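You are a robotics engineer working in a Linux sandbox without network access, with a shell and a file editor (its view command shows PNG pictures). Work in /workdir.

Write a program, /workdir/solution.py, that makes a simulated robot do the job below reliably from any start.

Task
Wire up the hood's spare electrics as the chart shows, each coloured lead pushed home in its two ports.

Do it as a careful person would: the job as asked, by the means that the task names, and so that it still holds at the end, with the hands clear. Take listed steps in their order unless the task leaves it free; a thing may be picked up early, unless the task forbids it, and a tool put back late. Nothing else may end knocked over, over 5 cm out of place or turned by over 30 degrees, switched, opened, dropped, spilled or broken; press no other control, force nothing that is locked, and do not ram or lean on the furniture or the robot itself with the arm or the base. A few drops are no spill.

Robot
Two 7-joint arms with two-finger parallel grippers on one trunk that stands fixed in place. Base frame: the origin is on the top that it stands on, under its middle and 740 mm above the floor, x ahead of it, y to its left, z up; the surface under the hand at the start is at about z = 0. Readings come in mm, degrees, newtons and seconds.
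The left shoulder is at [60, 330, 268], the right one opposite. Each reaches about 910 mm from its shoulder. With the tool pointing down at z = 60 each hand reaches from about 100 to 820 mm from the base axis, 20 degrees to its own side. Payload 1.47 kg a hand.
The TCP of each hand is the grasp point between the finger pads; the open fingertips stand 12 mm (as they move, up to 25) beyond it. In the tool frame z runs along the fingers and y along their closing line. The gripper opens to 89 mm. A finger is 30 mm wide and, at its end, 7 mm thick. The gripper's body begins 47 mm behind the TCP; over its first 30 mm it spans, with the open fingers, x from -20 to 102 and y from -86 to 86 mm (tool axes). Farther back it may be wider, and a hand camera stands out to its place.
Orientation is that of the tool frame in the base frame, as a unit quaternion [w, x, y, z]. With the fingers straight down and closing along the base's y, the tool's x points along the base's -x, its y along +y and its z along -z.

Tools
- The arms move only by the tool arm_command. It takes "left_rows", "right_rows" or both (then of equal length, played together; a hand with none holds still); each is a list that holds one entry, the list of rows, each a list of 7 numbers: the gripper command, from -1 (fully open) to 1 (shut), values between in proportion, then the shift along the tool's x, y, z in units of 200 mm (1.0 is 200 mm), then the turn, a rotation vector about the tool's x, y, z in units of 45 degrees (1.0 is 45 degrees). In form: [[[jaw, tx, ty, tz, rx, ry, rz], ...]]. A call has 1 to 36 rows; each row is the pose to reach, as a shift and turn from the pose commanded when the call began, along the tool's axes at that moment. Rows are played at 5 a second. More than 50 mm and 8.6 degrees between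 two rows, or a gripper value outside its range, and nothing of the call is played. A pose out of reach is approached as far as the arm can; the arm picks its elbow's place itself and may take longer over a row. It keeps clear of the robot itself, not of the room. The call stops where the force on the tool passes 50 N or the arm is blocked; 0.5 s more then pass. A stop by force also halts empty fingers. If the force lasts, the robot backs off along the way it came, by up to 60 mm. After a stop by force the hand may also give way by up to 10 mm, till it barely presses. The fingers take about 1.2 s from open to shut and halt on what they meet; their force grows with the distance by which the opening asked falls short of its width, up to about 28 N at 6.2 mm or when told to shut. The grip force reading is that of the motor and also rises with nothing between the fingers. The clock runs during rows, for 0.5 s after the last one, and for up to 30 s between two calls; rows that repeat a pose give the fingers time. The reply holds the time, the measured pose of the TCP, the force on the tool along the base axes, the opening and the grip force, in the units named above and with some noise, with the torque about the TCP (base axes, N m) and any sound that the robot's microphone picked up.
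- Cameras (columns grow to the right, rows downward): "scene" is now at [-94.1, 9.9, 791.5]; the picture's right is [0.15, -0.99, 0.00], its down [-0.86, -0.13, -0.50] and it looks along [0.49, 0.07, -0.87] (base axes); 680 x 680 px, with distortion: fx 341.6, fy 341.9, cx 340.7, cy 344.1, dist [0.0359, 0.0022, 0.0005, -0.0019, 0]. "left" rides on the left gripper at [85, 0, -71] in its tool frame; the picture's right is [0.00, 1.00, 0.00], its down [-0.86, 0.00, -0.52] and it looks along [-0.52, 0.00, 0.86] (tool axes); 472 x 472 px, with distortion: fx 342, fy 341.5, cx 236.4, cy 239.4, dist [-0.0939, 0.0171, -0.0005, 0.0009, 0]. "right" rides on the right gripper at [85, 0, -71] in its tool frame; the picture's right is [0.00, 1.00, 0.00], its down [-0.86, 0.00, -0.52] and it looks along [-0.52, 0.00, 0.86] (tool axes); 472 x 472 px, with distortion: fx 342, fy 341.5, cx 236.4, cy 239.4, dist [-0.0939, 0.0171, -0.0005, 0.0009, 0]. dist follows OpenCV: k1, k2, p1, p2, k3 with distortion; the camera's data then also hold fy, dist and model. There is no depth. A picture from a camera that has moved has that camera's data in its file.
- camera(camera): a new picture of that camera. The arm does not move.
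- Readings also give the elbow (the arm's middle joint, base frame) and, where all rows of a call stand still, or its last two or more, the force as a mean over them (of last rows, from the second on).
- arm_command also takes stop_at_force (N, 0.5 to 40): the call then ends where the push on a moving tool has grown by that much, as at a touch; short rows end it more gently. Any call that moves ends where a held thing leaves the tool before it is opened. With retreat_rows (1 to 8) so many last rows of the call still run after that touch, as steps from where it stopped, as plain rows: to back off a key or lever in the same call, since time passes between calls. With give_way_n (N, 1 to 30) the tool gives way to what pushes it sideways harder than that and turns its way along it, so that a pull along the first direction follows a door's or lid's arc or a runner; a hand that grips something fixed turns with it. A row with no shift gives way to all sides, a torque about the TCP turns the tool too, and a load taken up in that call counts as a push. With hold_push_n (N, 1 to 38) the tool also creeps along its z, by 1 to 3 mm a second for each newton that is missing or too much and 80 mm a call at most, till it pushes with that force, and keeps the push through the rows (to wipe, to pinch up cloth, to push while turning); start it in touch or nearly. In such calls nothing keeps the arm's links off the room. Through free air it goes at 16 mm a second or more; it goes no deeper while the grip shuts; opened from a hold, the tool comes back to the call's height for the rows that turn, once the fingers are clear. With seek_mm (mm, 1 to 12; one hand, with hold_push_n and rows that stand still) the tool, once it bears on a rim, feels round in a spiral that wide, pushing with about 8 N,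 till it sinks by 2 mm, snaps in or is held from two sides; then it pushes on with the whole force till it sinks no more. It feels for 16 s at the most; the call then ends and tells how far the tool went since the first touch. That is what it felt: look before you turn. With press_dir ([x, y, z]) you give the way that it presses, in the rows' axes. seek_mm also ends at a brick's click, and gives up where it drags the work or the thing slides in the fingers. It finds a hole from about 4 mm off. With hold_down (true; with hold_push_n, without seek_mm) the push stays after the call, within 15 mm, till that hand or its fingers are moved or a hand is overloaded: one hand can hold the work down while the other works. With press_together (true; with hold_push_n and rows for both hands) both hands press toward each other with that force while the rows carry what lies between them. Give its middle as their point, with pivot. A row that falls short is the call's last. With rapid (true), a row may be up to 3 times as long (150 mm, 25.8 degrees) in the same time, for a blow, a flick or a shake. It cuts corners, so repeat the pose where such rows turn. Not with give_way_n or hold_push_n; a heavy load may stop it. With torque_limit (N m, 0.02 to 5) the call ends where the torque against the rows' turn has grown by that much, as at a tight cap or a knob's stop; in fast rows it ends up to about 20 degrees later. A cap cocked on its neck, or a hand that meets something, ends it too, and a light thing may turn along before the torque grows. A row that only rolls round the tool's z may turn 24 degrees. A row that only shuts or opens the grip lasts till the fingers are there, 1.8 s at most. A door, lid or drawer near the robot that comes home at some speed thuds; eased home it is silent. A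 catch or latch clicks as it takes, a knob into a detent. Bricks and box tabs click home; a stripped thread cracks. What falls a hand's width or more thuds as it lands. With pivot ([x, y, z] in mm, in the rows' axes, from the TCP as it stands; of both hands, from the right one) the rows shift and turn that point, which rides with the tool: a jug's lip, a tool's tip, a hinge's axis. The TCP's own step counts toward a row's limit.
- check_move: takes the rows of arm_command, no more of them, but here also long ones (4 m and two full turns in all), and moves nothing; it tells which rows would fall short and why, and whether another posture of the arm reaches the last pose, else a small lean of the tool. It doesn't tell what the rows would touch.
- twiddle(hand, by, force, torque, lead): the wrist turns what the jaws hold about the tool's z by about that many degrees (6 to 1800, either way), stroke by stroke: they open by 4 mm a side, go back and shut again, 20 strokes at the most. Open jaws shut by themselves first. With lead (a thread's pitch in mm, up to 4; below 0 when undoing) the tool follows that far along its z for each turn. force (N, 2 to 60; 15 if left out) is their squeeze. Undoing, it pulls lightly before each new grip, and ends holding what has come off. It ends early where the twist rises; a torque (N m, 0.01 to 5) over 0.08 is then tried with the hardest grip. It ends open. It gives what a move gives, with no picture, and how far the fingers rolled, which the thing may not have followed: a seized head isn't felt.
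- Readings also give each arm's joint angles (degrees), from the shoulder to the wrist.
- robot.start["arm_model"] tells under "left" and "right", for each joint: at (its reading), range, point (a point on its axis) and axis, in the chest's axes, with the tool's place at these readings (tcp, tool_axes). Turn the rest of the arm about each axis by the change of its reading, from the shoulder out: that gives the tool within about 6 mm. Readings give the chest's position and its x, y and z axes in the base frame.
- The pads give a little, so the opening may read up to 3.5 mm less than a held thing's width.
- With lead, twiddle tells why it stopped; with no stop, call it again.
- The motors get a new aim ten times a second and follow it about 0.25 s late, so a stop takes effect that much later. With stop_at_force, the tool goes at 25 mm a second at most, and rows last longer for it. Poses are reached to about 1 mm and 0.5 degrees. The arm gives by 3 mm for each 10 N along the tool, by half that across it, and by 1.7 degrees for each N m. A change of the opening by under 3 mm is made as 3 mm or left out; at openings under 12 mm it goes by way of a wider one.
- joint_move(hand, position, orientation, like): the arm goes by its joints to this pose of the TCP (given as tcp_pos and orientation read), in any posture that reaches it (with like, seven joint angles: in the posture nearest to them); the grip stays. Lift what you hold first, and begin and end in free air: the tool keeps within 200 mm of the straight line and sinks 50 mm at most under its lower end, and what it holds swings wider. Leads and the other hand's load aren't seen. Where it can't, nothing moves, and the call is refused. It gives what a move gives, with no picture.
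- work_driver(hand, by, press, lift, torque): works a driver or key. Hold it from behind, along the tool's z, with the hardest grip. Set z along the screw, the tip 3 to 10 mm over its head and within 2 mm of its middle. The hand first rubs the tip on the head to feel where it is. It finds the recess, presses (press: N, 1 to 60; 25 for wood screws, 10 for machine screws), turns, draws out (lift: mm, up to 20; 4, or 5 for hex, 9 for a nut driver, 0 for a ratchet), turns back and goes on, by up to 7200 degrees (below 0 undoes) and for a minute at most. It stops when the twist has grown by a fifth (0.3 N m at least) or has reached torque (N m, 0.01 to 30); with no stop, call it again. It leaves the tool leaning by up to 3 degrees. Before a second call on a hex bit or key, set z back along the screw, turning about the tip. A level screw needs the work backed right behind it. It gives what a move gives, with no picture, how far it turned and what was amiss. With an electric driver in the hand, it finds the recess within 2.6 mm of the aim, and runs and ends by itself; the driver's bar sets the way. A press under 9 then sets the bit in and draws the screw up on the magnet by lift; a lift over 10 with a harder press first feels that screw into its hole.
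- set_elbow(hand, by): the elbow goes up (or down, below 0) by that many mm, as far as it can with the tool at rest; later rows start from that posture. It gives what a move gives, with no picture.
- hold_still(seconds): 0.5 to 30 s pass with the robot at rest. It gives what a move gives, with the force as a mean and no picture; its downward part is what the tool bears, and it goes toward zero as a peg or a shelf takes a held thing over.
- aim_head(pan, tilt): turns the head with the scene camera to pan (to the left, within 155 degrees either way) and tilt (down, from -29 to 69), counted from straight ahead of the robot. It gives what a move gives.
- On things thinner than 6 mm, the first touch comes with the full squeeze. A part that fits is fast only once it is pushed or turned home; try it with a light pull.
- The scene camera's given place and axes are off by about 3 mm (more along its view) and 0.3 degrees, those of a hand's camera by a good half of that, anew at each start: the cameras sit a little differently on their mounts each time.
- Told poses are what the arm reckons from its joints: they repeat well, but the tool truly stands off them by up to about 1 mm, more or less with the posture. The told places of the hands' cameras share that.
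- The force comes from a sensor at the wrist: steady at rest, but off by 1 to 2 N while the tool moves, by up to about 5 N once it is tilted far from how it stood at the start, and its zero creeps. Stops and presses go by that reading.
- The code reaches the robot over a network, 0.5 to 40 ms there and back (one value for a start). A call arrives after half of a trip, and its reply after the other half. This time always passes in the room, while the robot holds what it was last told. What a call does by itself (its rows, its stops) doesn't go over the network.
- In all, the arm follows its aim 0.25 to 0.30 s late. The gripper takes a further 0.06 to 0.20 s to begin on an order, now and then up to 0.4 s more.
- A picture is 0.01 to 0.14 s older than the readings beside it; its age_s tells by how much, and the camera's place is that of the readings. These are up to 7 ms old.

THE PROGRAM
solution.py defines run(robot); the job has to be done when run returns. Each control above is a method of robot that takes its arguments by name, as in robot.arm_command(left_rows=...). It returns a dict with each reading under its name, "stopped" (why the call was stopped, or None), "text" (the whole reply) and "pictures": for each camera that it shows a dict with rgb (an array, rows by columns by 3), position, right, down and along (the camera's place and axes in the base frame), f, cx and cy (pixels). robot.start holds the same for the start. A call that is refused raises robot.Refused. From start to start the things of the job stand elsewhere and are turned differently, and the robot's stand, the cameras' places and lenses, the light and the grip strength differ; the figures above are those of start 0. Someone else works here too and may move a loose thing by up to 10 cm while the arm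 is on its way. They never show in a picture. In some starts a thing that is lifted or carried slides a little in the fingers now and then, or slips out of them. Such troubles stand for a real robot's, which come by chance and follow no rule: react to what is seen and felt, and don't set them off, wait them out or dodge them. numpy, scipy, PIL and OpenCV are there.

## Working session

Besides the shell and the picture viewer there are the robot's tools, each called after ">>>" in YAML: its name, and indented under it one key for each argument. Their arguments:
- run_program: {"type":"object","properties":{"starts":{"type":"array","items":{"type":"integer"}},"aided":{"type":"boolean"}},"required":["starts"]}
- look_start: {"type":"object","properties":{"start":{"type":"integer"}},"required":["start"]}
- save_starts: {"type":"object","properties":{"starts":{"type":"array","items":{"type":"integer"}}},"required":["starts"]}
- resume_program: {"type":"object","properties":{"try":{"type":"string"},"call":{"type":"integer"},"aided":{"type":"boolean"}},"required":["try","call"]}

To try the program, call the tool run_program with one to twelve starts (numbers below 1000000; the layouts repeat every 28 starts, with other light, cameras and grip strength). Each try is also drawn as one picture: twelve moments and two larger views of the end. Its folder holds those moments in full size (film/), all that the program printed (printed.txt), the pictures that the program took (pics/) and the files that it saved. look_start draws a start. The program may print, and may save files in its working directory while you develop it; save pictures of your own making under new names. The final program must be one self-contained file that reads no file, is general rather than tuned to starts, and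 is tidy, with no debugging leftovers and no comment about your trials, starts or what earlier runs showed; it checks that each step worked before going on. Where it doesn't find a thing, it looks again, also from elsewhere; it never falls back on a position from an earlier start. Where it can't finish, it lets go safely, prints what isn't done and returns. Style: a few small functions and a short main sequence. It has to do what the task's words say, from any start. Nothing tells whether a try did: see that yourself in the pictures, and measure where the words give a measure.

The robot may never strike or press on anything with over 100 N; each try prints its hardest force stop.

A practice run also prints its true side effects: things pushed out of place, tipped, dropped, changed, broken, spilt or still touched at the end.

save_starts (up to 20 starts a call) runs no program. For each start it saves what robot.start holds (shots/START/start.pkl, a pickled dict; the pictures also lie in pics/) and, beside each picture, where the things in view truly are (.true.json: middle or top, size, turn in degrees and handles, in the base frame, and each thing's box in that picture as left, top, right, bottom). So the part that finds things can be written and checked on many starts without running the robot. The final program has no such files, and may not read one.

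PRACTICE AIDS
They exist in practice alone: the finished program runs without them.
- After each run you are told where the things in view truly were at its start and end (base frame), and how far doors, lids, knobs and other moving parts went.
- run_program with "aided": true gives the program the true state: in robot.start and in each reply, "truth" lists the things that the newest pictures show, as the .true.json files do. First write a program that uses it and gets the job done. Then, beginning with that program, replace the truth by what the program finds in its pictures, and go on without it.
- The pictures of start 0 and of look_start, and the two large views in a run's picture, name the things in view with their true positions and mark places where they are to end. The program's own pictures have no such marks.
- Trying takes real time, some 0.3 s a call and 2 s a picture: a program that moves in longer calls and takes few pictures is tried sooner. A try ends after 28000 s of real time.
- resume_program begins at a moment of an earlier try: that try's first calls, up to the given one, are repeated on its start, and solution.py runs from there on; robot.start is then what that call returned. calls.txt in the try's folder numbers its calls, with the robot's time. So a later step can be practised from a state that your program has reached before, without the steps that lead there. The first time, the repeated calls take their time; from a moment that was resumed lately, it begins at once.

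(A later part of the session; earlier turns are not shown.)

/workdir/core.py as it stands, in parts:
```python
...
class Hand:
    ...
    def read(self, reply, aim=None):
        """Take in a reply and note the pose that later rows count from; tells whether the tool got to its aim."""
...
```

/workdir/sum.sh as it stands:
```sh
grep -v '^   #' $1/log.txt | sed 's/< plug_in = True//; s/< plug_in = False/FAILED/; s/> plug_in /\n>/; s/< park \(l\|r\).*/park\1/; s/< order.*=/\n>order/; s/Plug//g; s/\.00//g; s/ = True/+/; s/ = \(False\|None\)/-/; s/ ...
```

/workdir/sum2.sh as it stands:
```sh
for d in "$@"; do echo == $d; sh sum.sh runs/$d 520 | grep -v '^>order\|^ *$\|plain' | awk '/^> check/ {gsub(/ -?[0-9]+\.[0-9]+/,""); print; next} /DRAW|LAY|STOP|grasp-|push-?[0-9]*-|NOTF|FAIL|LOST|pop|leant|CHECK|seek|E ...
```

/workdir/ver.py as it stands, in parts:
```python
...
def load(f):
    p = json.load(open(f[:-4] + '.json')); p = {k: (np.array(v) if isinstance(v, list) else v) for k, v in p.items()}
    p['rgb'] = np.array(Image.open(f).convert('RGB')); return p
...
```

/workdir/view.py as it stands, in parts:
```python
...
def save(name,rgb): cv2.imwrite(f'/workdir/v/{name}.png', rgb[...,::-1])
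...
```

>>> run_program:
  starts: [287,290,291,293,295,296,297,300,301,302,304,305]

```text
start 287: the program ran to its end; ended at 1743 s after 924 calls; force stops 0; side effects: none; picture: runs/031_start287/film.png
truly, at the start (base frame, mm): green lead middle [177.0, 211.0, 2.0]; green plug middle [275.0, 269.0, 6.0], turned 112.0 degrees; green plug middle [288.0, 235.0, 6.0], turned 112.0 degrees; purple lead middle [294.0, 207.0, 6.0]; purple plug middle [406.0, 215.0, 6.0], turned 83.0 degrees; purple plug middle [402.0, 179.0, 6.0], turned 83.0 degrees; brown lead middle [222.0, 141.0, 4.0]; brown plug middle [336.0, 129.0, 6.0], turned 75.0 degrees; brown plug middle [324.0, 95.0, 6.0], turned 74.0 degrees; pink lead middle [290.0, 109.0, 2.0]; pink plug middle [403.0, 110.0, 6.0], turned 82.0 degrees; pink plug middle [398.0, 74.0, 6.0], turned 81.0 degrees; blue lead middle [292.0, 4.0, 2.0]; blue plug middle [400.0, 34.0, 6.0], turned 97.0 degrees; blue plug middle [404.0, -1.0, 6.0], turned 97.0 degrees; red lead middle [285.0, -70.0, 2.0]
truly, at the end (base frame, mm): green lead middle [373.0, 84.0, 36.0]; green plug middle [454.0, -45.0, 42.0], turned 90.0 degrees; green plug middle [454.0, 210.0, 42.0], turned 90.0 degrees; purple lead middle [377.0, 37.0, 30.0]; purple plug middle [454.0, -75.0, 42.0], turned 90.0 degrees; purple plug middle [454.0, 145.0, 42.0], turned 90.0 degrees; brown lead middle [400.0, 145.0, 35.0]; brown plug middle [454.0, 270.0, 42.0], turned 89.0 degrees; brown plug middle [454.0, 15.0, 42.0], turned 90.0 degrees; pink lead middle [350.0, 52.0, 19.0]; pink plug middle [454.0, 115.0, 42.0], turned 90.0 degrees; pink plug middle [454.0, -15.0, 42.0], turned 90.0 degrees; blue lead middle [358.0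, 144.0, 18.0]; blue plug middle [454.0, 240.0, 42.0], turned 90.0 degrees; blue plug middle [454.0, 45.0, 42.0], turned 90.0 degrees; red lead middle [363.0, -274.0, 25.0]
All leads are wired and checked.

start 290: the program ran to its end; ended at 1613 s after 910 calls; force stops 0; side effects: none; picture: runs/031_start290/film.png
truly, at the start (base frame, mm): green lead middle [257.0, 325.0, 2.0]; green plug middle [368.0, 303.0, 6.0], turned 70.0 degrees; green plug middle [355.0, 269.0, 6.0], turned 70.0 degrees; purple lead middle [277.0, 238.0, 2.0]; purple plug middle [385.0, 206.0, 6.0], turned 64.0 degrees; purple plug middle [370.0, 173.0, 6.0], turned 64.0 degrees; brown lead middle [310.0, 110.0, 2.0]; brown plug middle [422.0, 127.0, 6.0], turned 90.0 degrees; brown plug middle [421.0, 92.0, 6.0], turned 90.0 degrees; pink lead middle [267.0, 50.0, 2.0]; pink plug middle [380.0, 52.0, 6.0], turned 82.0 degrees; pink plug middle [375.0, 16.0, 6.0], turned 82.0 degrees; blue lead middle [282.0, -28.0, 2.0]; blue plug middle [395.0, -33.0, 6.0], turned 78.0 degrees; blue plug middle [387.0, -68.0, 6.0], turned 78.0 degrees; red lead middle [243.0, -123.0, 2.0]
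truly, at the end (base frame, mm): green lead middle [382.0, 83.0, 39.0]; green plug middle [454.0, -45.0, 42.0], turned 90.0 degrees; green plug middle [454.0, 210.0, 42.0], turned 90.0 degrees; purple lead middle [372.0, 43.0, 38.0]; purple plug middle [454.0, -75.0, 42.0], turned 90.0 degrees; purple plug middle [454.0, 145.0, 42.0], turned -89.0 degrees; brown lead middle [370.0, 142.0, 21.0]; brown plug middle [454.0, 270.0, 42.0], turned 90.0 degrees; brown plug middle [454.0, 15.0, 42.0], turned 90.0 degrees; pink lead middle [361.0, 49.0, 20.0]; pink plug middle [454.0, -15.0, 42.0], turned 90.0 degrees; pink plug middle [454.0, 115.0, 42.0], turned 90.0 degrees; blue lead middle [372.0, 142.0, 25.0]; blue plug middle [454.0, 45.0, 42.0], turned 90.0 degrees; blue plug middle [454.0, 240.0, 42.0], turned 90.0 degrees; red lead middle [364.0, -275.0, 26.0]
All leads are wired and checked.

start 291: the program ran to its end; ended at 1472 s after 815 calls; force stops 0; side effects: none; picture: runs/031_start291/film.png
truly, at the start (base frame, mm): green lead middle [263.0, 349.0, 2.0]; green plug middle [360.0, 407.0, 6.0], turned 112.0 degrees; green plug middle [374.0, 374.0, 6.0], turned 112.0 degrees; purple lead middle [209.0, 212.0, 4.0]; purple plug middle [284.0, 299.0, 6.0], turned 134.0 degrees; purple plug middle [304.0, 270.0, 6.0], turned 127.0 degrees; brown lead middle [265.0, 227.0, 3.0]; brown plug middle [379.0, 244.0, 6.0], turned 88.0 degrees; brown plug middle [374.0, 207.0, 6.0], turned 94.0 degrees; pink lead middle [212.0, 107.0, 2.0]; pink plug middle [319.0, 142.0, 6.0], turned 99.0 degrees; pink plug middle [325.0, 107.0, 6.0], turned 99.0 degrees; blue lead middle [346.0, 94.0, 9.0]; blue plug middle [419.0, 155.0,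 6.0], turned 77.0 degrees; blue plug middle [411.0, 120.0, 6.0], turned 77.0 degrees; red lead middle [293.0, 62.0, 2.0]
truly, at the end (base frame, mm): green lead middle [385.0, 181.0, 32.0]; green plug middle [454.0, 55.0, 42.0], turned 89.0 degrees; green plug middle [454.0, 310.0, 42.0], turned 90.0 degrees; purple lead middle [392.0, 135.0, 33.0]; purple plug middle [454.0, 245.0, 42.0], turned 90.0 degrees; purple plug middle [454.0, 25.0, 42.0], turned 89.0 degrees; brown lead middle [371.0, 234.0, 19.0]; brown plug middle [454.0, 370.0, 42.0], turned 90.0 degrees; brown plug middle [454.0, 115.0, 42.0], turned 89.0 degrees; pink lead middle [369.0, 141.0, 21.0]; pink plug middle [454.0, 85.0, 42.0], turned 89.0 degrees; pink plug middle [454.0, 215.0, 42.0], turned 90.0 degrees; blue lead middle [390.0, 207.0, 24.0]; blue plug middle [454.0, 340.0, 42.0], turned 89.0 degrees; blue plug middle [454.0, 145.0, 42.0], turned -91.0 degrees; red lead middle [362.0, -174.0, 26.0]
All leads are wired and checked.

start 293: the program ran to its end; ended at 1786 s after 959 calls; force stops 0; side effects: none; picture: runs/031_start293/film.png
truly, at the start (base frame, mm): green lead middle [297.0, 254.0, 2.0]; green plug middle [389.0, 319.0, 6.0], turned 116.0 degrees; green plug middle [405.0, 287.0, 6.0], turned 116.0 degrees; purple lead middle [278.0, 117.0, 5.0]; purple plug middle [354.0, 201.0, 6.0], turned 128.0 degrees; purple plug middle [376.0, 173.0, 6.0], turned 129.0 degrees; brown lead middle [228.0, 128.0, 5.0]; brown plug middle [340.0, 124.0, 7.0], turned 77.0 degrees; brown plug middle [331.0, 70.0, 7.0], turned 69.0 degrees; pink lead middle [308.0, 94.0, 4.0]; pink plug middle [414.0, 59.0, 6.0], turned 59.0 degrees; pink plug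 middle [400.0, 25.0, 6.0], turned 62.0 degrees; blue lead middle [310.0, -19.0, 2.0]; blue plug middle [422.0, -24.0, 6.0], turned 78.0 degrees; blue plug middle [415.0, -60.0, 6.0], turned 78.0 degrees; red lead middle [248.0, -112.0, 2.0]
truly, at the end (base frame, mm): green lead middle [379.0, 86.0, 33.0]; green plug middle [454.0, -44.0, 42.0], turned 89.0 degrees; green plug middle [454.0, 210.0, 42.0], turned 90.0 degrees; purple lead middle [361.0, 33.0, 24.0]; purple plug middle [454.0, 145.0, 42.0], turned 89.0 degrees; purple plug middle [454.0, -75.0, 42.0], turned 90.0 degrees; brown lead middle [369.0, 133.0, 37.0]; brown plug middle [454.0, 15.0, 42.0], turned 90.0 degrees; brown plug middle [454.0, 270.0, 42.0], turned 90.0 degrees; pink lead middle [350.0, 49.0, 18.0]; pink plug middle [454.0, 115.0, 42.0], turned 90.0 degrees; pink plug middle [454.0, -15.0, 42.0], turned 89.0 degrees; blue lead middle [377.0, 124.0, 29.0]; blue plug middle [454.0, 45.0, 42.0], turned -89.0 degrees; blue plug middle [454.0, 240.0, 42.0], turned 90.0 degrees; red lead middle [366.0, -271.0, 27.0]
All leads are wired and checked.

start 295: the program ran to its end; ended at 1396 s after 821 calls; force stops 0; side effects: none; picture: runs/031_start295/film.png
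truly, at the start (base frame, mm): green lead middle [232.0, 305.0, 2.0]; green plug middle [343.0, 284.0, 6.0], turned 70.0 degrees; green plug middle [331.0, 250.0, 6.0], turned 70.0 degrees; purple lead middle [154.0, 78.0, 2.0]; purple plug middle [263.0, 109.0, 6.0], turned 97.0 degrees; purple plug middle [267.0, 74.0, 6.0], turned 97.0 degrees; brown lead middle [303.0, 152.0, 2.0]; brown plug middle [411.0, 188.0, 6.0], turned 99.0 degrees; brown plug middle [417.0, 153.0, 6.0], turned 99.0 degrees; pink lead middle [277.0, 55.0, 2.0]; pink plug middle [390.0, 59.0, 6.0], turned 56.0 degrees; pink plug middle [370.0, 30.0, 6.0], turned 56.0 degrees; blue lead middle [306.0, -40.0, 2.0]; blue plug middle [419.0, -35.0, 6.0], turned 84.0 degrees; blue plug middle [415.0, -71.0, 6.0], turned 84.0 degrees; red lead middle [230.0, -132.0, 2.0]
truly, at the end (base frame, mm): green lead middle [372.0, 85.0, 36.0]; green plug middle [454.0, -45.0, 42.0], turned 90.0 degrees; green plug middle [454.0, 210.0, 42.0], turned 90.0 degrees; purple lead middle [360.0, 35.0, 24.0]; purple plug middle [454.0, 145.0, 42.0], turned 90.0 degrees; purple plug middle [454.0, -75.0, 42.0], turned 90.0 degrees; brown lead middle [369.0, 143.0, 22.0]; brown plug middle [454.0, 270.0, 42.0], turned 90.0 degrees; brown plug middle [454.0, 15.0, 42.0], turned 90.0 degrees; pink lead middle [355.0, 29.0, 19.0]; pink plug middle [454.0, 115.0, 42.0], turned 90.0 degrees; pink plug middle [454.0, -15.0, 42.0], turned 90.0 degrees; blue lead middle [370.0, 125.0, 32.0]; blue plug middle [454.0, 45.0, 42.0], turned -90.0 degrees; blue plug middle [454.0, 240.0, 42.0], turned 90.0 degrees; red lead middle [362.0, -274.0, 30.0]
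All leads are wired and checked.

start 296: the program ran to its end; ended at 1643 s after 940 calls; force stops 0; side effects: none; picture: runs/031_start296/film.png
truly, at the start (base frame, mm): green lead middle [280.0, 348.0, 2.0]; green plug middle [386.0, 311.0, 6.0], turned 61.0 degrees; green plug middle [369.0, 279.0, 6.0], turned 61.0 degrees; purple lead middle [293.0, 225.0, 2.0]; purple plug middle [406.0, 223.0, 6.0], turned 80.0 degrees; purple plug middle [399.0, 188.0, 6.0], turned 80.0 degrees; brown lead middle [286.0, 61.0, 3.0]; brown plug middle [376.0, 129.0, 6.0], turned 116.0 degrees; brown plug middle [394.0, 97.0, 6.0], turned 118.0 degrees; pink lead middle [266.0, 37.0, 5.0]; pink plug middle [380.0, 39.0, 6.0], turned 81.0 degrees; pink plug middle [371.0, 2.0, 6.0], turned 87.0 degrees; blue lead middle [304.0, -53.0, 2.0]; blue plug middle [415.0, -35.0, 6.0], turned 90.0 degrees; blue plug middle [415.0, -71.0, 6.0], turned 90.0 degrees; red lead middle [226.0, -156.0, 2.0]
truly, at the end (base frame, mm): green lead middle [381.0, 82.0, 34.0]; green plug middle [454.0, -45.0, 42.0], turned 90.0 degrees; green plug middle [454.0, 210.0, 42.0], turned 90.0 degrees; purple lead middle [367.0, 37.0, 32.0]; purple plug middle [454.0, -75.0, 42.0], turned 90.0 degrees; purple plug middle [454.0, 145.0, 42.0], turned -89.0 degrees; brown lead middle [374.0, 128.0, 23.0]; brown plug middle [454.0, 270.0, 42.0], turned 90.0 degrees; brown plug middle [454.0, 15.0, 42.0], turned 90.0 degrees; pink lead middle [395.0, 43.0, 26.0]; pink plug middle [454.0, -15.0, 42.0], turned 90.0 degrees; pink plug middle [454.0, 115.0, 42.0], turned -90.0 degrees; blue lead middle [372.0, 141.0, 23.0]; blue plug middle [454.0, 45.0, 42.0], turned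 90.0 degrees; blue plug middle [454.0, 240.0, 42.0], turned 90.0 degrees; red lead middle [365.0, -276.0, 24.0]
All leads are wired and checked.

start 297: the program ran to its end; ended at 1472 s after 855 calls; force stops 0; side effects: none; picture: runs/031_start297/film.png
truly, at the start (base frame, mm): green lead middle [209.0, 245.0, 2.0]; green plug middle [310.0, 297.0, 6.0], turned 108.0 degrees; green plug middle [321.0, 263.0, 6.0], turned 108.0 degrees; purple lead middle [259.0, 148.0, 2.0]; purple plug middle [358.0, 202.0, 6.0], turned 110.0 degrees; purple plug middle [370.0, 169.0, 6.0], turned 110.0 degrees; brown lead middle [229.0, 87.0, 2.0]; brown plug middle [335.0, 126.0, 6.0], turned 101.0 degrees; brown plug middle [342.0, 90.0, 6.0], turned 101.0 degrees; pink lead middle [210.0, -12.0, 4.0]; pink plug middle [321.0, -6.0, 6.0], turned 89.0 degrees; pink plug middle [319.0, -42.0, 6.0], turned 86.0 degrees; blue lead middle [297.0, -7.0, 2.0]; blue plug middle [407.0, 13.0, 6.0], turned 90.0 degrees; blue plug middle [410.0, -23.0, 6.0], turned 92.0 degrees; red lead middle [249.0, -132.0, 2.0]
truly, at the end (base frame, mm): green lead middle [370.0, 86.0, 41.0]; green plug middle [454.0, -45.0, 42.0], turned 90.0 degrees; green plug middle [454.0, 210.0, 42.0], turned 90.0 degrees; purple lead middle [379.0, 35.0, 23.0]; purple plug middle [454.0, -75.0, 42.0], turned 89.0 degrees; purple plug middle [454.0, 145.0, 42.0], turned 90.0 degrees; brown lead middle [370.0, 143.0, 25.0]; brown plug middle [454.0, 15.0, 42.0], turned 90.0 degrees; brown plug middle [454.0, 270.0, 42.0], turned 90.0 degrees; pink lead middle [349.0, 49.0, 22.0]; pink plug middle [454.0, -15.0, 42.0], turned -91.0 degrees; pink plug middle [454.0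, 115.0, 42.0], turned -90.0 degrees; blue lead middle [370.0, 125.0, 27.0]; blue plug middle [454.0, 45.0, 42.0], turned -89.0 degrees; blue plug middle [454.0, 240.0, 42.0], turned 90.0 degrees; red lead middle [364.0, -275.0, 25.0]
All leads are wired and checked.

start 300: the program ran to its end; ended at 1738 s after 951 calls; force stops 0; side effects: none; picture: runs/031_start300/film.png
truly, at the start (base frame, mm): green lead middle [220.0, 213.0, 2.0]; green plug middle [326.0, 255.0, 6.0], turned 103.0 degrees; green plug middle [333.0, 220.0, 6.0], turned 103.0 degrees; purple lead middle [300.0, 148.0, 2.0]; purple plug middle [412.0, 161.0, 6.0], turned 87.0 degrees; purple plug middle [411.0, 125.0, 6.0], turned 87.0 degrees; brown lead middle [251.0, 76.0, 2.0]; brown plug middle [364.0, 74.0, 6.0], turned 80.0 degrees; brown plug middle [358.0, 38.0, 6.0], turned 80.0 degrees; pink lead middle [305.0, -9.0, 2.0]; pink plug middle [417.0, 2.0, 6.0], turned 86.0 degrees; pink plug middle [415.0, -34.0, 6.0], turned 86.0 degrees; blue lead middle [305.0, -66.0, 2.0]; blue plug middle [417.0, -81.0, 6.0], turned 73.0 degrees; blue plug middle [407.0, -116.0, 6.0], turned 73.0 degrees; red lead middle [266.0, -171.0, 2.0]
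truly, at the end (base frame, mm): green lead middle [372.0, 35.0, 33.0]; green plug middle [454.0, -95.0, 42.0], turned 90.0 degrees; green plug middle [454.0, 160.0, 42.0], turned 90.0 degrees; purple lead middle [359.0, -16.0, 22.0]; purple plug middle [454.0, 95.0, 42.0], turned 90.0 degrees; purple plug middle [454.0, -125.0, 42.0], turned 90.0 degrees; brown lead middle [368.0, 93.0, 21.0]; brown plug middle [454.0, 220.0, 42.0], turned 90.0 degrees; brown plug middle [454.0, -35.0, 42.0], turned 90.0 degrees; pink lead middle [350.0, 1.0, 17.0]; pink plug middle [454.0, 65.0, 42.0], turned 90.0 degrees; pink plug middle [454.0, -65.0, 42.0], turned 90.0 degrees; blue lead middle [369.0, 78.0, 34.0]; blue plug middle [454.0, -5.0, 42.0], turned -89.0 degrees; blue plug middle [454.0, 190.0, 42.0], turned 90.0 degrees; red lead middle [363.0, -325.0, 26.0]
All leads are wired and checked.

start 301: the program ran to its end; ended at 43 s after 37 calls; force stops 0; side effects: none; picture: runs/031_start301/film.png
truly, at the start (base frame, mm): green lead middle [268.0, 369.0, 2.0]; green plug middle [381.0, 357.0, 6.0], turned 75.0 degrees; green plug middle [371.0, 322.0, 6.0], turned 75.0 degrees; purple lead middle [271.0, 288.0, 2.0]; purple plug middle [383.0, 269.0, 6.0], turned 71.0 degrees; purple plug middle [371.0, 235.0, 6.0], turned 71.0 degrees; brown lead middle [217.0, 115.0, 2.0]; brown plug middle [314.0, 173.0, 6.0], turned 112.0 degrees; brown plug middle [327.0, 139.0, 6.0], turned 112.0 degrees; pink lead middle [299.0, 158.0, 6.0]; pink plug middle [411.0, 150.0, 6.0], turned 75.0 degrees; pink plug middle [401.0, 115.0, 6.0], turned 75.0 degrees; blue lead middle [300.0, 76.0, 2.0]; blue plug middle [414.0, 63.0, 6.0], turned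 54.0 degrees; blue plug middle [393.0, 34.0, 6.0], turned 54.0 degrees; red lead middle [283.0, -101.0, 2.0]
truly, at the end (base frame, mm): green lead middle [268.0, 369.0, 2.0]; green plug middle [381.0, 357.0, 6.0], turned 75.0 degrees; green plug middle [371.0, 322.0, 6.0], turned 75.0 degrees; purple lead middle [271.0, 288.0, 2.0]; purple plug middle [383.0, 269.0, 6.0], turned 71.0 degrees; purple plug middle [371.0, 235.0, 6.0], turned 71.0 degrees; brown lead middle [217.0, 115.0, 2.0]; brown plug middle [314.0, 173.0, 6.0], turned 112.0 degrees; brown plug middle [327.0, 139.0, 6.0], turned 112.0 degrees; pink lead middle [299.0, 158.0, 6.0]; pink plug middle [411.0, 150.0, 6.0], turned 75.0 degrees; pink plug middle [401.0, 115.0, 6.0], turned 75.0 degrees; blue lead middle [300.0, 76.0, 2.0]; blue plug middle [414.0, 63.0, 6.0], turned 54.0 degrees; blue plug middle [393.0, 34.0, 6.0], turned 54.0 degrees; red lead middle [283.0, -101.0, 2.0]
Stopped: the ports were not found
Not wired: green, purple, brown, pink, blue, red, white, yellow, black, orange

start 302: the program ran to its end; ended at 1799 s after 974 calls; force stops 0; side effects: none; picture: runs/031_start302/film.png
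truly, at the start (base frame, mm): green lead middle [259.0, 377.0, 3.0]; green plug middle [366.0, 423.0, 6.0], turned 110.0 degrees; green plug middle [369.0, 386.0, 6.0], turned 102.0 degrees; purple lead middle [238.0, 345.0, 3.0]; purple plug middle [344.0, 321.0, 6.0], turned 66.0 degrees; purple plug middle [338.0, 286.0, 6.0], turned 68.0 degrees; brown lead middle [299.0, 241.0, 2.0]; brown plug middle [409.0, 270.0, 6.0], turned 95.0 degrees; brown plug middle [412.0, 234.0, 6.0], turned 95.0 degrees; pink lead middle [281.0, 176.0, 2.0]; pink plug middle [393.0, 163.0, 6.0], turned 74.0 degrees; pink plug middle [383.0, 128.0, 6.0], turned 74.0 degrees; blue lead middle [283.0, 93.0, 2.0]; blue plug middle [395.0, 84.0, 6.0], turned 76.0 degrees; blue plug middle [387.0, 49.0, 6.0], turned 76.0 degrees; red lead middle [244.0, -40.0, 3.0]
truly, at the end (base frame, mm): green lead middle [422.0, 203.0, 46.0]; green plug middle [454.0, 55.0, 42.0], turned -91.0 degrees; green plug middle [454.0, 310.0, 42.0], turned 90.0 degrees; purple lead middle [374.0, 132.0, 33.0]; purple plug middle [454.0, 25.0, 42.0], turned 90.0 degrees; purple plug middle [454.0, 245.0, 42.0], turned 91.0 degrees; brown lead middle [368.0, 240.0, 24.0]; brown plug middle [454.0, 370.0, 42.0], turned 90.0 degrees; brown plug middle [454.0, 115.0, 42.0], turned 90.0 degrees; pink lead middle [350.0, 148.0, 20.0]; pink plug middle [454.0, 215.0, 42.0], turned 90.0 degrees; pink plug middle [454.0, 85.0, 42.0], turned 90.0 degrees; blue lead middle [358.0, 240.0, 23.0]; blue plug middle [454.0, 145.0, 42.0], turned -90.0 degrees; blue plug middle [454.0, 340.0, 42.0], turned 90.0 degrees; red lead middle [399.0, -168.0, 35.0]
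All leads are wired and checked.

start 304: the program ran to its end; ended at 1517 s after 843 calls; force stops 0; side effects: none; picture: runs/031_start304/film.png
truly, at the start (base frame, mm): green lead middle [306.0, 375.0, 2.0]; green plug middle [418.0, 386.0, 6.0], turned 87.0 degrees; green plug middle [417.0, 351.0, 6.0], turned 87.0 degrees; purple lead middle [279.0, 355.0, 5.0]; purple plug middle [383.0, 298.0, 6.0], turned 59.0 degrees; purple plug middle [356.0, 280.0, 6.0], turned 61.0 degrees; brown lead middle [247.0, 221.0, 2.0]; brown plug middle [359.0, 239.0, 6.0], turned 90.0 degrees; brown plug middle [359.0, 203.0, 6.0], turned 90.0 degrees; pink lead middle [308.0, 118.0, 2.0]; pink plug middle [414.0, 158.0, 6.0], turned 102.0 degrees; pink plug middle [421.0, 122.0, 6.0], turned 102.0 degrees; blue lead middle [245.0, 16.0, 4.0]; blue plug middle [344.0, 70.0, 6.0], turned 107.0 degrees; blue plug middle [357.0, 35.0, 6.0], turned 107.0 degrees; red lead middle [236.0, -10.0, 6.0]
truly, at the end (base frame, mm): green lead middle [385.0, 182.0, 26.0]; green plug middle [454.0, 55.0, 42.0], turned 90.0 degrees; green plug middle [454.0, 310.0, 42.0], turned 90.0 degrees; purple lead middle [376.0, 135.0, 25.0]; purple plug middle [454.0, 25.0, 42.0], turned 90.0 degrees; purple plug middle [454.0, 245.0, 42.0], turned 90.0 degrees; brown lead middle [369.0, 241.0, 23.0]; brown plug middle [454.0, 370.0, 42.0], turned 90.0 degrees; brown plug middle [454.0, 115.0, 42.0], turned 90.0 degrees; pink lead middle [350.0, 146.0, 18.0]; pink plug middle [454.0, 215.0, 42.0], turned 90.0 degrees; pink plug middle [454.0, 85.0, 42.0], turned 90.0 degrees; blue lead middle [356.0, 242.0, 22.0]; blue plug middle [454.0, 340.0, 42.0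], turned 90.0 degrees; blue plug middle [454.0, 145.0, 42.0], turned 90.0 degrees; red lead middle [351.0, -178.0, 22.0]
All leads are wired and checked.

start 305: the program ran to its end; ended at 1953 s after 1087 calls; force stops 1, the hardest at 50 N; side effects: none; picture: runs/031_start305/film.png
truly, at the start (base frame, mm): green lead middle [261.0, 412.0, 2.0]; green plug middle [374.0, 418.0, 6.0], turned 84.0 degrees; green plug middle [370.0, 382.0, 6.0], turned 84.0 degrees; purple lead middle [224.0, 251.0, 2.0]; purple plug middle [315.0, 318.0, 6.0], turned 117.0 degrees; purple plug middle [332.0, 286.0, 6.0], turned 117.0 degrees; brown lead middle [256.0, 155.0, 2.0]; brown plug middle [342.0, 228.0, 6.0], turned 121.0 degrees; brown plug middle [361.0, 197.0, 6.0], turned 121.0 degrees; pink lead middle [205.0, 100.0, 4.0]; pink plug middle [310.0, 140.0, 6.0], turned 103.0 degrees; pink plug middle [317.0, 104.0, 6.0], turned 102.0 degrees; blue lead middle [200.0, 36.0, 2.0]; blue plug middle [310.0, 61.0, 6.0], turned 94.0 degrees; blue plug middle [312.0, 26.0, 6.0], turned 94.0 degrees; red lead middle [202.0, -41.0, 2.0]
truly, at the end (base frame, mm): green lead middle [317.0, 183.0, 28.0]; green plug middle [404.0, 310.0, 42.0], turned 90.0 degrees; green plug middle [404.0, 55.0, 42.0], turned 90.0 degrees; purple lead middle [315.0, 131.0, 22.0]; purple plug middle [404.0, 25.0, 42.0], turned -87.0 degrees; purple plug middle [404.0, 245.0, 42.0], turned 90.0 degrees; brown lead middle [326.0, 237.0, 19.0]; brown plug middle [404.0, 370.0, 42.0], turned 90.0 degrees; brown plug middle [404.0, 115.0, 42.0], turned 90.0 degrees; pink lead middle [300.0, 150.0, 19.0]; pink plug middle [404.0, 215.0, 42.0], turned 90.0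 degrees; pink plug middle [404.0, 85.0, 42.0], turned 90.0 degrees; blue lead middle [329.0, 241.0, 30.0]; blue plug middle [404.0, 145.0, 42.0], turned 90.0 degrees; blue plug middle [404.0, 340.0, 42.0], turned 90.0 degrees; red lead middle [316.0, -154.0, 32.0]
All leads are wired and checked.
```

```bash
cd /workdir; cut -c1-170 runs/031_start301/log.txt; ls runs/031_start301/pics; grep -n "50 N\|passes\|stopped" runs/031_start305/log.txt | grep -v "as much as was asked" | cut -c1-300
```

```text
board [467.9 -25.6   0. ] -0.09
   #1 t3 L joint [-137.9, 355.1, 636.8] y44 w88.7 F[1, 0, -1] j[-45, 0, 98, -1, 88, -142] el360 
< park left = None
   #2 t5 R joint [-90.0, -0.1, 380.2] y0 w88.7 F[0, 0, 0] j[-26, 8, 130, -37, 57, -108] el-363 
   #4 t6 R arm_c1 [-89.8, -0.3, 380.4] y0 w21.6 F[0, 0, 0] j[-26, 8, 130, -37, 57, -108] el-363 
   #6 t10 R joint [-135.2, -303.8, 635.7] y-76 w21.6 F[0, 0, 0] j[-45, 0, 98, 1, 88, -108] el-302 
< park right = None
   #7 t11 L joint [-74.7, 60.2, 170.1] y0 w88.7 F[1, 0, -1] j[-9, 2, 143, -34, 33, -107] el351 
   #9 t13 L arm_c2 [-75.7, 60.3, 124.6] y-0 w22.0 F[1, 0, 0] j[-3, 2, 145, -42, 26, -99] el329 
   #11 t14 L arm_c2 [-75.1, 60.2, 170.4] y-0 w22.0 F[1, 0, 0] j[-9, 2, 143, -33, 33, -107] el351 
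   #12 t16 L joint [-164.2, 201.3, 283.2] y41 w22.0 F[0, 0, 0] j[-38, 0, 141, 0, 77, -107] el431 
   #13 t21 L joint [-141.2, 250.7, 281.8] y2 w22.0 F[0, -1, 0] j[-7, 1, 117, 168, -72, 38] el346 
   #14 t23 L joint [-75.0, 270.5, 170.4] y0 w22.0 F[1, 0, 0] j[-11, 4, 139, 161, -31, 39] el354 
   #16 t24 L arm_c2 [-75.1, 270.2, 124.3] y-0 w22.0 F[1, 0, 0] j[-7, 9, 143, 153, -23, 50] el342 
ports [482.8 -25.9   0. ] -1.66 0.27
   #18 t25 L arm_c2 [-97.7, 266.9, 170.2] y2 w22.0 F[1, 0, -1] j[-11, 4, 139, 161, -31, 40] el342 
   #19 t27 L joint [-94.7, 167.6, 170.1] y1 w22.0 F[1, 0, 0] j[-1, 5, 130, 150, -36, 66] el311 
   #21 t28 L arm_c2 [-94.6, 167.8, 124.9] y2 w22.0 F[1, 0, -1] j[3, 6, 135, 142, -30, 78] el296 
ports [486.1 -26.3   0. ] -1.1 0.38
   #23 t29 L arm_c2 [-96.5, 168.7, 170.4] y1 w22.0 F[1, -1, -1] j[-1, 6, 130, 150, -36, 66] el316 
   #24 t31 L joint [-92.6, -41.1, 169.8] y1 w22.0 F[1, 0, 0] j[30, -1, 89, 152, -52, 78] el179 
   #26 t32 L arm_c2 [-92.6, -40.9, 125.1] y1 w22.0 F[1, 0, -1] j[33, -2, 92, 150, -47, 82] el168 
ports [495.5 -27.    0. ] 0.57 0.53
   #28 t33 L arm_c2 [-102.7, -37.0, 170.5] y-1 w22.0 F[1, -1, 0] j[30, 0, 89, 152, -53, 78] el191 
   #29 t35 L joint [-101.2, 111.6, 169.8] y-1 w22.0 F[1, 0, 0] j[7, -3, 121, 149, -40, 74] el292 
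   #31 t37 L arm_c2 [-100.9, 113.0, 124.9] y-1 w22.0 F[1, -1, 0] j[11, -3, 126, 144, -34, 82] el274 
ports [450.8 -28.5   0. ] 1.91 0.05
   #33 t38 L arm_c1 [-53.5, 115.5, 124.9] y-2 w22.0 F[1, -1, 0] j[11, -3, 126, 144, -34, 82] el282 
   #34 t39 L arm_c1 [-53.5, 115.4, 124.9] y-2 w22.0 F[1, -1, 0] j[11, -3, 126, 144, -34, 82] el282 
   #35 t40 L arm_c1 [-53.5, 115.5, 124.9] y-2 w22.0 F[1, -1, 0] j[11, -3, 126, 144, -34, 82] el282 
   #36 t41 L arm_c2 [-53.2, 115.6, 169.9] y-2 w22.0 F[1, -1, 0] j[6, -2, 122, 149, -40, 74] el301 
   #37 t43 L joint [-227.7, 418.3, 545.6] y82 w22.0 F[1, -1, -1] j[-45, 0, 98, 168, -88, 75] el380 
< park left = None
real 47 s
000_left.json
000_left.png
000_right.json
000_right.png
000_scene.json
000_scene.png
006_right.json
006_right.png
012_left.json
012_left.png
020_left.json
020_left.png
026_left.json
026_left.png
032_left.json
032_left.png
038_left.json
038_left.png
361:   #333 t631 L arm_c10 [-116.8, 49.7, 36.4] y4 w0.0 F[-2, 1, 0] j[27, 32, 121, 156, -38, 77] el223 stopped in row 2 (left hand): the force on the tool passed its limit at 50 N (the readings are from after the stop); the commanded pose is now the mea
571:   #554 t1056 L arm_c1 [-15.9, 329.8, 63.6] y-0 w11.5 F[-2, 1, -1] j[35, -54, 118, -147, -53, -35] el232 the left tool went since the first touch: [18.3, -0.6, 0.6] | heard: snap | stopped in row 1 (left hand): it sank and bears again, or is held from two sides; the commanded pose is now the mea
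604:   #585 t1112 R arm_c1 [-15.7, -45.5, 64.8] y-0 w12.0 F[0, -1, -1] j[46, -33, 88, -151, -62, 17] el-148 the right tool went since the first touch: [18.0, 1.0, 1.3] | heard: snap | stopped in row 1 (right hand): it sank and bears again, or is held from two sides; the commanded pose is now the mea
781:   #735 t1414 L arm_c1 [-17.1, -105.4, 63.1] y-2 w12.0 F[-2, 0, -1] j[28, 3, 106, -1, 49, -130] el179 the left tool went since the first touch: [5.2, -0.1, 1.4] | heard: snap | stopped in row 1 (left hand): it sank and bears again, or is held from two sides; the commanded pose is now the measure
844:   #791 t1546 L arm_c1 [-15.9, -105.0, 63.5] y-2 w12.0 F[-3, 1, -1] j[31, 15, 102, -4, 54, -130] el192 the left tool went since the first touch: [7.5, 0.2, 0.7] | heard: snap | stopped in row 1 (left hand): it sank and bears again, or is held from two sides; the commanded pose is now the measure
870:   #812 t1586 R arm_c1 [-16.1, -235.9, 64.6] y-0 w12.0 F[0, -1, -1] j[43, -64, 117, -134, -60, -27] el-171 the right tool went since the first touch: [15.4, 0.0, 0.3] | heard: snap | stopped in row 1 (right hand): it sank and bears again, or is held from two sides; the commanded pose is now the 
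```

```bash
cd /workdir; python - <<'E'
from PIL import Image
d='runs/031_start301/pics/'
ims=[Image.open(d+f).convert('RGB') for f in ('000_scene.png','012_left.png','020_left.png','026_left.png','032_left.png','038_left.png')]
ims[0]=ims[0].crop((120,120,592,592))
W=Image.new('RGB',(472*3,472*2))
for k,i in enumerate(ims): W.paste(i,(472*(k%3),472*(k//3)))
W.save('v/a.png')
import pickle; BS=pickle.load(open('boards.pkl','rb')); print(BS[21])
E
sed -n 340,375p runs/031_start305/log.txt | cut -c1-230
```

```text
(array([464.3535632 , -35.70393198,   0.        ]), np.float64(0.5708778424883176))
   #317 t608 L arm_c9 [-20.1, 44.7, 64.3] y-0 w12.0 F[-21, 5, 4] j[39, 38, 100, 151, -52, 64] el239 heard: snap
   # pushed grip_z 28.3 dz -0.4 calls 2 end [-20.1, 44.7, 64.3]
push45+
   #318 t609 L arm_c1 [-20.1, 44.8, 64.3] y0 w12.0 F[-4, 2, -2] j[39, 38, 100, 151, -52, 64] el240 
   #319 t610 L arm_c1 [-20.0, 44.8, 64.3] y0 w22.1 F[-1, 1, -1] j[39, 38, 100, 151, -52, 64] el239 
   #320 t611 L arm_c2 [-28.4, 44.2, 64.2] y0 w22.1 F[-1, 0, -1] j[38, 38, 102, 151, -51, 65] el239 
   #321 t612 L arm_c3 [-28.5, 44.7, 107.6] y0 w22.1 F[-1, 1, 0] j[34, 41, 100, 154, -56, 62] el248 
   #322 t613 L arm_c2 [-29.2, 45.0, 170.8] y0 w22.1 F[-1, 1, -1] j[30, 44, 96, 158, -64, 59] el256 
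< plug_in = True
> plug_in  blue
   #323 t614 L joint [-65.7, 50.0, 180.0] y0 w22.1 F[-1, 1, -1] j[33, 41, 92, 170, -74, 51] el255 
   #325 t615 L arm_c1 [-65.6, 50.1, 180.0] y0 w22.1 F[-1, 1, -1] j[34, 41, 92, 170, -74, 51] el254 
find v27 (Plug(-103,15 y4 s0.90) Plug(-106,51 y4 s0.85))
   # holds v27 B+24:39 B+0:151
   #327 t618 L joint [-138.9, 48.9, 170.7] y4 w22.1 F[-1, 1, -1] j[11, 43, 116, 170, -56, 65] el262 
B+24:39
   #329 t619 L arm_c3 [-139.4, 49.2, 80.2] y4 w22.1 F[-1, 1, 0] j[20, 36, 122, 162, -43, 73] el239 
   #330 t624 L arm_c21 [-114.7, 50.6, 29.0] y4 w22.1 F[0, 0, 0] j[28, 32, 120, 155, -38, 76] el221 
   #331 t629 L arm_c1 [-114.7, 50.5, 29.0] y4 w12.0 F[-1, 0, 0] j[28, 32, 120, 155, -38, 76] el221 
lgrasp+
   #332 t630 L arm_c7 [-114.0, 51.7, 35.8] y4 w1.7 F[-2, 4, 14] j[28, 32, 120, 156, -38, 76] el223 stopped in row 2 (left hand): the force on the tool changed by as much as was asked; the commanded pose now lies on the row's line,
   #333 t631 L arm_c10 [-116.8, 49.7, 36.4] y4 w0.0 F[-2, 1, 0] j[27, 32, 121, 156, -38, 77] el223 stopped in row 2 (left hand): the force on the tool passed its limit at 50 N (the readings are from after the stop); the commanded 
STOP10#333
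   #334 t632 L arm_c1 [-116.4, 49.6, 36.4] y4 w0.0 F[-1, 1, 0] j[27, 32, 121, 156, -38, 77] el222 
   #335 t633 L arm_c1 [-116.3, 50.2, 36.9] y4 w22.1 F[-1, 0, 2] j[27, 32, 121, 156, -38, 76] el224 
   #336 t634 L arm_c4 [-116.8, 50.3, 107.1] y4 w22.1 F[-1, 1, 0] j[19, 38, 118, 163, -47, 70] el248 
   #337 t635 L arm_c2 [-117.6, 49.4, 169.5] y4 w22.1 F[-1, 1, -1] j[14, 41, 114, 169, -56, 64] el260 
   #338 t636 L joint [-64.3, 50.1, 179.7] y-0 w22.1 F[-1, 1, -1] j[33, 40, 91, 170, -74, 50] el253 
   #340 t637 L arm_c1 [-64.5, 49.9, 179.6] y0 w22.1 F[0, 0, -1] j[34, 43, 91, 169, -74, 52] el257 
find v28 (Plug(-167,62 y154 s0.66) Plug(-105,41 y-11 s0.65) Plug(-108,24 y-38 s0.60))
   #342 t640 L joint [-86.4, 216.3, 282.2] y16 w22.1 F[-1, 1, 0] j[-7, 1, 117, 168, -72, 52] el311 
   #343 t644 L joint [-110.2, 168.0, 282.7] y-149 w22.1 F[-1, 1, 0] j[-38, 1, 141, 1, 77, 62] el387 
   #344 t646 L joint [-253.6, 4.1, 179.8] y153 w22.1 F[-1, 1, 0] j[-32, 4, 158, -15, 45, 62] el425 
   #346 t647 L arm_c1 [-253.2, 4.2, 180.1] y153 w22.1 F[-1, 1, 0] j[-32, 4, 158, -15, 45, 62] el424 
   #348 t649 L joint [-109.8, 167.9, 282.9] y-150 w22.1 F[-1, 1, -1] j[-38, 1, 141, 1, 77, 61] el389 
   #349 t654 L joint [-87.2, 216.4, 282.2] y-180 w22.1 F[-1, 1, 0] j[-7, 4, 117, 168, -72, -144] el310 
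```

View /workdir/v/a.png

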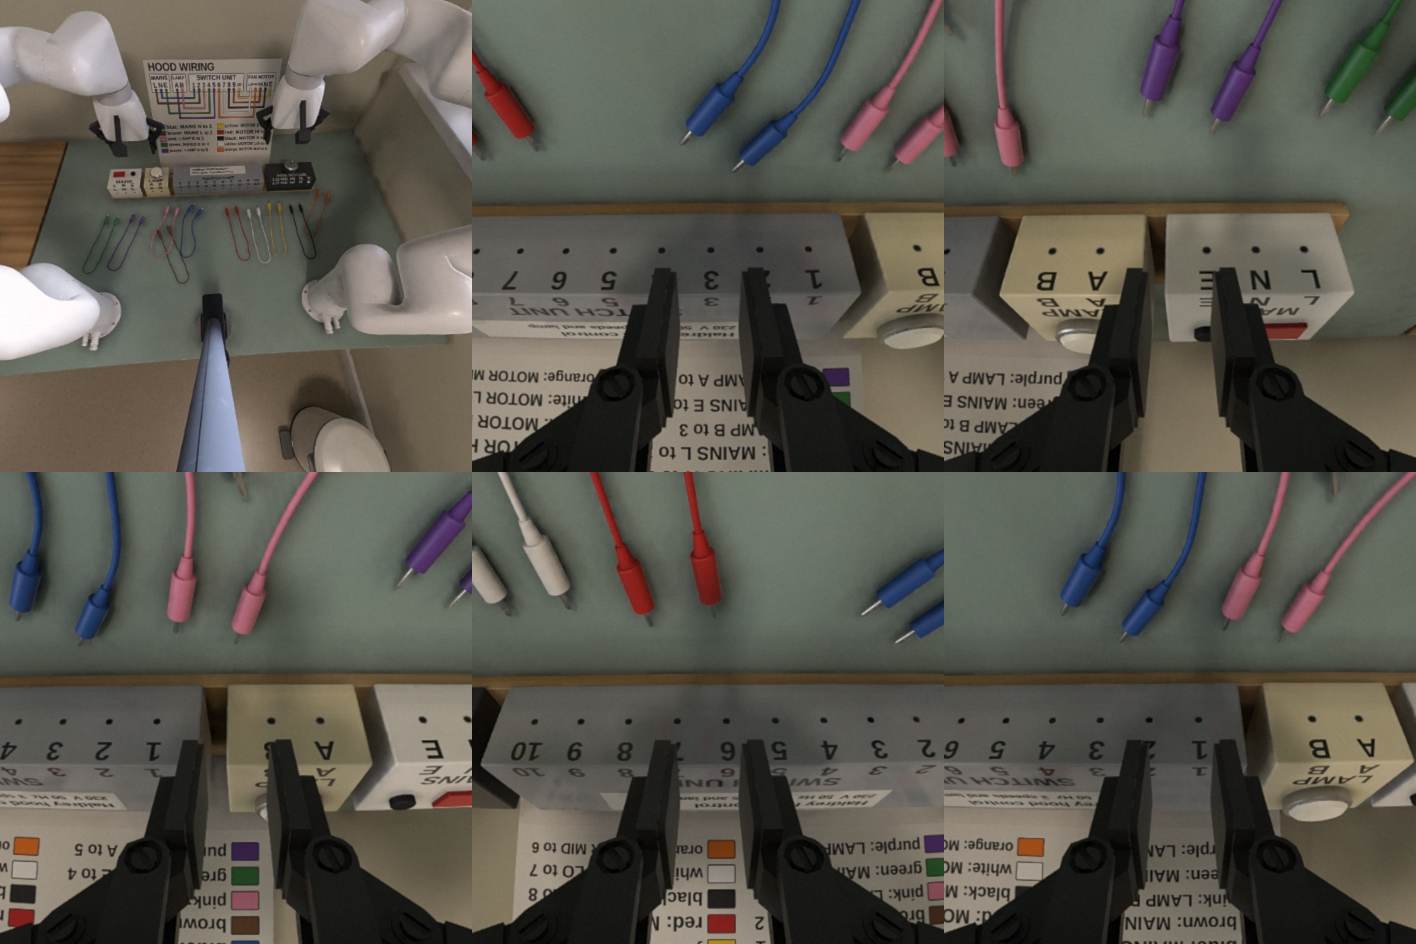

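```bash
cd /workdir; python - <<'E'
import glob, re, numpy as np
E=[]
for f in sorted(glob.glob('runs/0*/log.txt')):
    t=open(f).read()
    b=re.search(r'^board \[(.*?)\] (\S+)',t,re.M); p=re.findall(r'^ports \[(.*?)\] (\S+) (\S+)',t,re.M)
    if b and p and float(p[0][2])>.6:
        B=np.array(b[1].split(),float); P=np.array(p[0][0].split(),float)
        E.append((*(P-B)[:2],float(p[0][1])-float(b[2]),float(p[0][2]),float(p[-1][2]),len(p)))
    else: print(f,p[:2])
E=np.array(E); print(len(E)); print(E.mean(0).round(2),E.std(0).round(2)); print(E.min(0).round(2),E.max(0).round(2))
E
sed -n 330,336p runs/031_start305/calls.txt | cut -c1-200; python - <<'E'
import glob,re,collections
c=collections.Counter()
for f in sorted(glob.glob('/workdir/runs/03*/log.txt')):
    L=open(f).read().split('\n')
    for i,l in enumerate(L):
        if l.endswith('grasp+'):
            a,b=(re.search(r' t(\d+) ',L[i-k]) for k in (2,1))
            if a and b: c[int(b[1])-int(a[1])]+=1
print(c)
E
```

```text
runs/010_start6/log.txt []
runs/013_start6/log.txt []
runs/013_start8/log.txt []
runs/015_start90/log.txt []
runs/017_start8/log.txt []
runs/018_start8/log.txt []
runs/022_start179/log.txt []
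runs/023_start179/log.txt []
runs/024_start179/log.txt []
runs/025_start179/log.txt []
runs/029_start207/log.txt [('467.7  12.1   0. ', '-0.49', '0.8')]
runs/031_start301/log.txt [('482.8 -25.9   0. ', '-1.66', '0.27'), ('486.1 -26.3   0. ', '-1.1', '0.38')]
102
[-2.22 -0.94 -0.25  1.    0.91  1.99] [4.59 3.53 0.37 0.02 0.08 0.1 ]
[-13.1  -10.    -1.16   0.87   0.69   1.  ] [9.   8.6  1.57 1.   1.   2.  ]
330 623.5 s arm_command
331 629.0 s arm_command
332 630.0 s arm_command
333 631.0 s arm_command
334 631.8 s arm_command
335 633.0 s arm_command
336 634.3 s arm_command
Counter({1: 734, 2: 292, 6: 1, 5: 1})
```

```bash
cd /workdir; python - <<'E'
import glob,re
for f in sorted(glob.glob('/workdir/runs/0[23]*/log.txt')):
    L=open(f).read().split('\n')
    for i,l in enumerate(L):
        if l.endswith('grasp+'):
            a,b=(re.search(r' t(\d+) ',L[i-k]) for k in (2,1))
            if a and b and int(b[1])-int(a[1])>3: print(f); print('\n'.join(x[:170] for x in L[i-2:i+4]))
E
sh sum2.sh 031_start305 031_start302 031_start293 | cut -c1-330 | grep -v "^> check" | awk 'length>75'
```

```text
/workdir/runs/030_start251/log.txt
   #211 t390 R arm_c16 [-162.9, 76.1, 25.7] y-12 w24.8 F[-1, 0, 0] j[10, 2, 144, -1, 26, -114] el-159 
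   #212 t396 R arm_c1 [-162.9, 76.1, 25.6] y-12 w4.8 F[0, 0, 0] j[10, 2, 144, -1, 25, -114] el-159 
rgrasp+
   #213 t411 R arm_c36 [-179.3, 21.0, 363.1] y-3 w4.8 F[0, 0, 0] j[-35, 5, 130, -13, 75, -118] el-332 
   #214 t425 R arm_c36 [-220.3, 90.0, 237.7] y0 w4.8 F[0, 0, 0] j[-23, 10, 139, -9, 58, -111] el-288 
   #215 t434 R arm_c22 [-260.1, 180.2, 46.5] y-0 w4.8 F[0, 0, 0] j[14, 14, 134, -6, 33, -104] el-132 
/workdir/runs/031_start305/log.txt
   #330 t624 L arm_c21 [-114.7, 50.6, 29.0] y4 w22.1 F[0, 0, 0] j[28, 32, 120, 155, -38, 76] el221 
   #331 t629 L arm_c1 [-114.7, 50.5, 29.0] y4 w12.0 F[-1, 0, 0] j[28, 32, 120, 155, -38, 76] el221 
lgrasp+
   #332 t630 L arm_c7 [-114.0, 51.7, 35.8] y4 w1.7 F[-2, 4, 14] j[28, 32, 120, 156, -38, 76] el223 stopped in row 2 (left hand): the force on the tool changed by as much 
   #333 t631 L arm_c10 [-116.8, 49.7, 36.4] y4 w0.0 F[-2, 1, 0] j[27, 32, 121, 156, -38, 77] el223 stopped in row 2 (left hand): the force on the tool passed its limit at
STOP10#333
> purple v8 ((-85,324 y30 s0.79)) DRAW#136 lgrasp+ pop push235+ ->((-220,60 y0 s1)) v9 ((-212,76 y-111)) lgrasp+ push15+ 
> green v12 ((-42,408 y-6) (-46,373 y-6 s0.90)) B+24:27 lgrasp-#194 v13 ((-46,373 y-7) (-42,408 y-6 s0.90)) lgrasp+ push300+ 
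> green v18 ((-36,368 y40)) DRAW#247 lgrasp+ pop push300+ ->((-220,90 y0 s1)) v21 ((-202,112 y-90)) DRAW#278 lgrasp+ pop push300+ ->((-220,30 y0 s1)) v24 ((-205,61 y-96)) lgrasp+ push45+ 
> blue v27 ((-103,15 y4) (-106,51 y4 s0.85)) B+24:39 lgrasp+ STOP10#333 v28 ((-167,62 y154 s0.66) (-105,41 y-11 s0.65) (-108,24 y-38 s0.60)) TILT5 lgrasp-#379 v35 ((-169,63 y153 s0.65) (-105,39 y-12 s0.64)) TILT4 TILT19 LAY70#410 lgrasp+ v40 C4@-177,69:1->(F(-220,60 y0) F(-220,-90 y0) 460) v42 ((-336,41 y-149 s0.74) (-332,25 y-1
> yellow v61 ((-161,-194 y-11) (-155,-158 y-10 s0.84)) B+24:39 rgrasp+ push-135+ 
> black v65 ((-21,-205 y-21)) DRAW#674 lgrasp+ pop push-295+ ->((-220,-90 y0 s1)) v66 ((-195,-103 y74)) B+24:50 lgrasp+ push-75+ 
> red v71 ((-88,-69 y16)) DRAW#749 lgrasp+ pop push-265+ ->((-220,-90 y0 s1)) v72 ((-212,-109 y108)) B+24:32 lgrasp+ push-105+s 
> blue v6 ((-66,84 y-19 s0.64)) DRAW#105 lgrasp+ pop push330+ ->((-220,90 y0 s1)) v7 ((-211,122 y-103)) DRAW#134 lgrasp+ pop push330+ ->((-220,150 y0 s1)) v10 ((-213,178 y-106)) lgrasp+ push135+ 
> brown v14 ((-22,211 y-7 s0.63)) DRAW#203 lgrasp+ pop push360+ ->((-220,90 y0 s1)) v15 ((-196,96 y-98)) DRAW#232 lgrasp+ pop push360+ ->((-220,150 y0 s1)) v19 ((-204,77 y-102)) B+0:42 lgrasp+ push105+ 
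> green v24 ((-139,323 y73)) LAY40#323 lgrasp+ STOP10#335 v25 C3@-149,288:1->(F(-220,120 y-40) F(-220,-60 y-40) 460) v26 ((-184,89 y13 s0.79)) lgrasp+ push45+s 
> green v29 ((-218,-60 y-104)) TILT5 lgrasp+ push300-(seek#398) v32 ((-214,-42 y-65)) lgrasp+ push300+ 
> white v41 ((-32,-140 y-9 s0.79)) DRAW#514 rgrasp+ pop push-205+ ->((-220,-30 y0 s1)) v42 ((-219,-81 y107)) rgrasp+ push-45+ 
> black v45 ((-132,-292 y-59 s0.69)) LAY40#566 lgrasp+ v46 C2@-209,-249:3->(F(-220,-120 y0) F(-220,60 y0) 460) v47 ((-196,-111 y-17 s0.79)) B+0:19 rgrasp+ push-75+s 
> blue v6 ((-38,70 y-37 s0.78)) DRAW#113 rgrasp+ pop push330+ ->((-250,180 y0 s1)) v7 ((-242,200 y-120)) lgrasp+ push135+ 
> purple v10 ((-90,262 y39) (-113,289 y38 s0.87)) LAY40#167 lgrasp+ v11 C2@-167,249:5->(F(-220,180 y0) F(-220,-0 y0) 460) v12 ((-208,29 y-35)) rgrasp+ push15+s 
> brown v20 ((-107,140 y7 s0.78)) LAY40#291 lgrasp+ v21 C2@-214,78:1->(F(-220,180 y0) F(-220,-0 y0) 460) v23 ((-164,96 y-37 s0.78)) TILT18 LAY55#327 rgrasp+ v26 C2@-216,151:1->(F(-220,180 y0) F(-220,-0 y0) 460) v27 ((-184,168 y-14)) TILT18 B+24:52 lgrasp+ push105+s 
> yellow v41 ((-126,-187 y-21) (-139,-220 y-20 s0.76)) LAY40#540 lgrasp+ v42 C2@-184,-165:2->(F(-220,-0 y0) F(-220,180 y0) 460) v43 ((-202,25 y59)) rgrasp+ push-135+s 
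> red v49 ((-111,-22 y-15 s0.68) (-106,-39 y-5 s0.68)) LAY40#627 rgrasp+ v50 C2@-168,-6:2->(F(-220,-0 y0) F(-220,180 y0) 460) v51 ((-213,29 y50)) rgrasp+ push-105+ 
```

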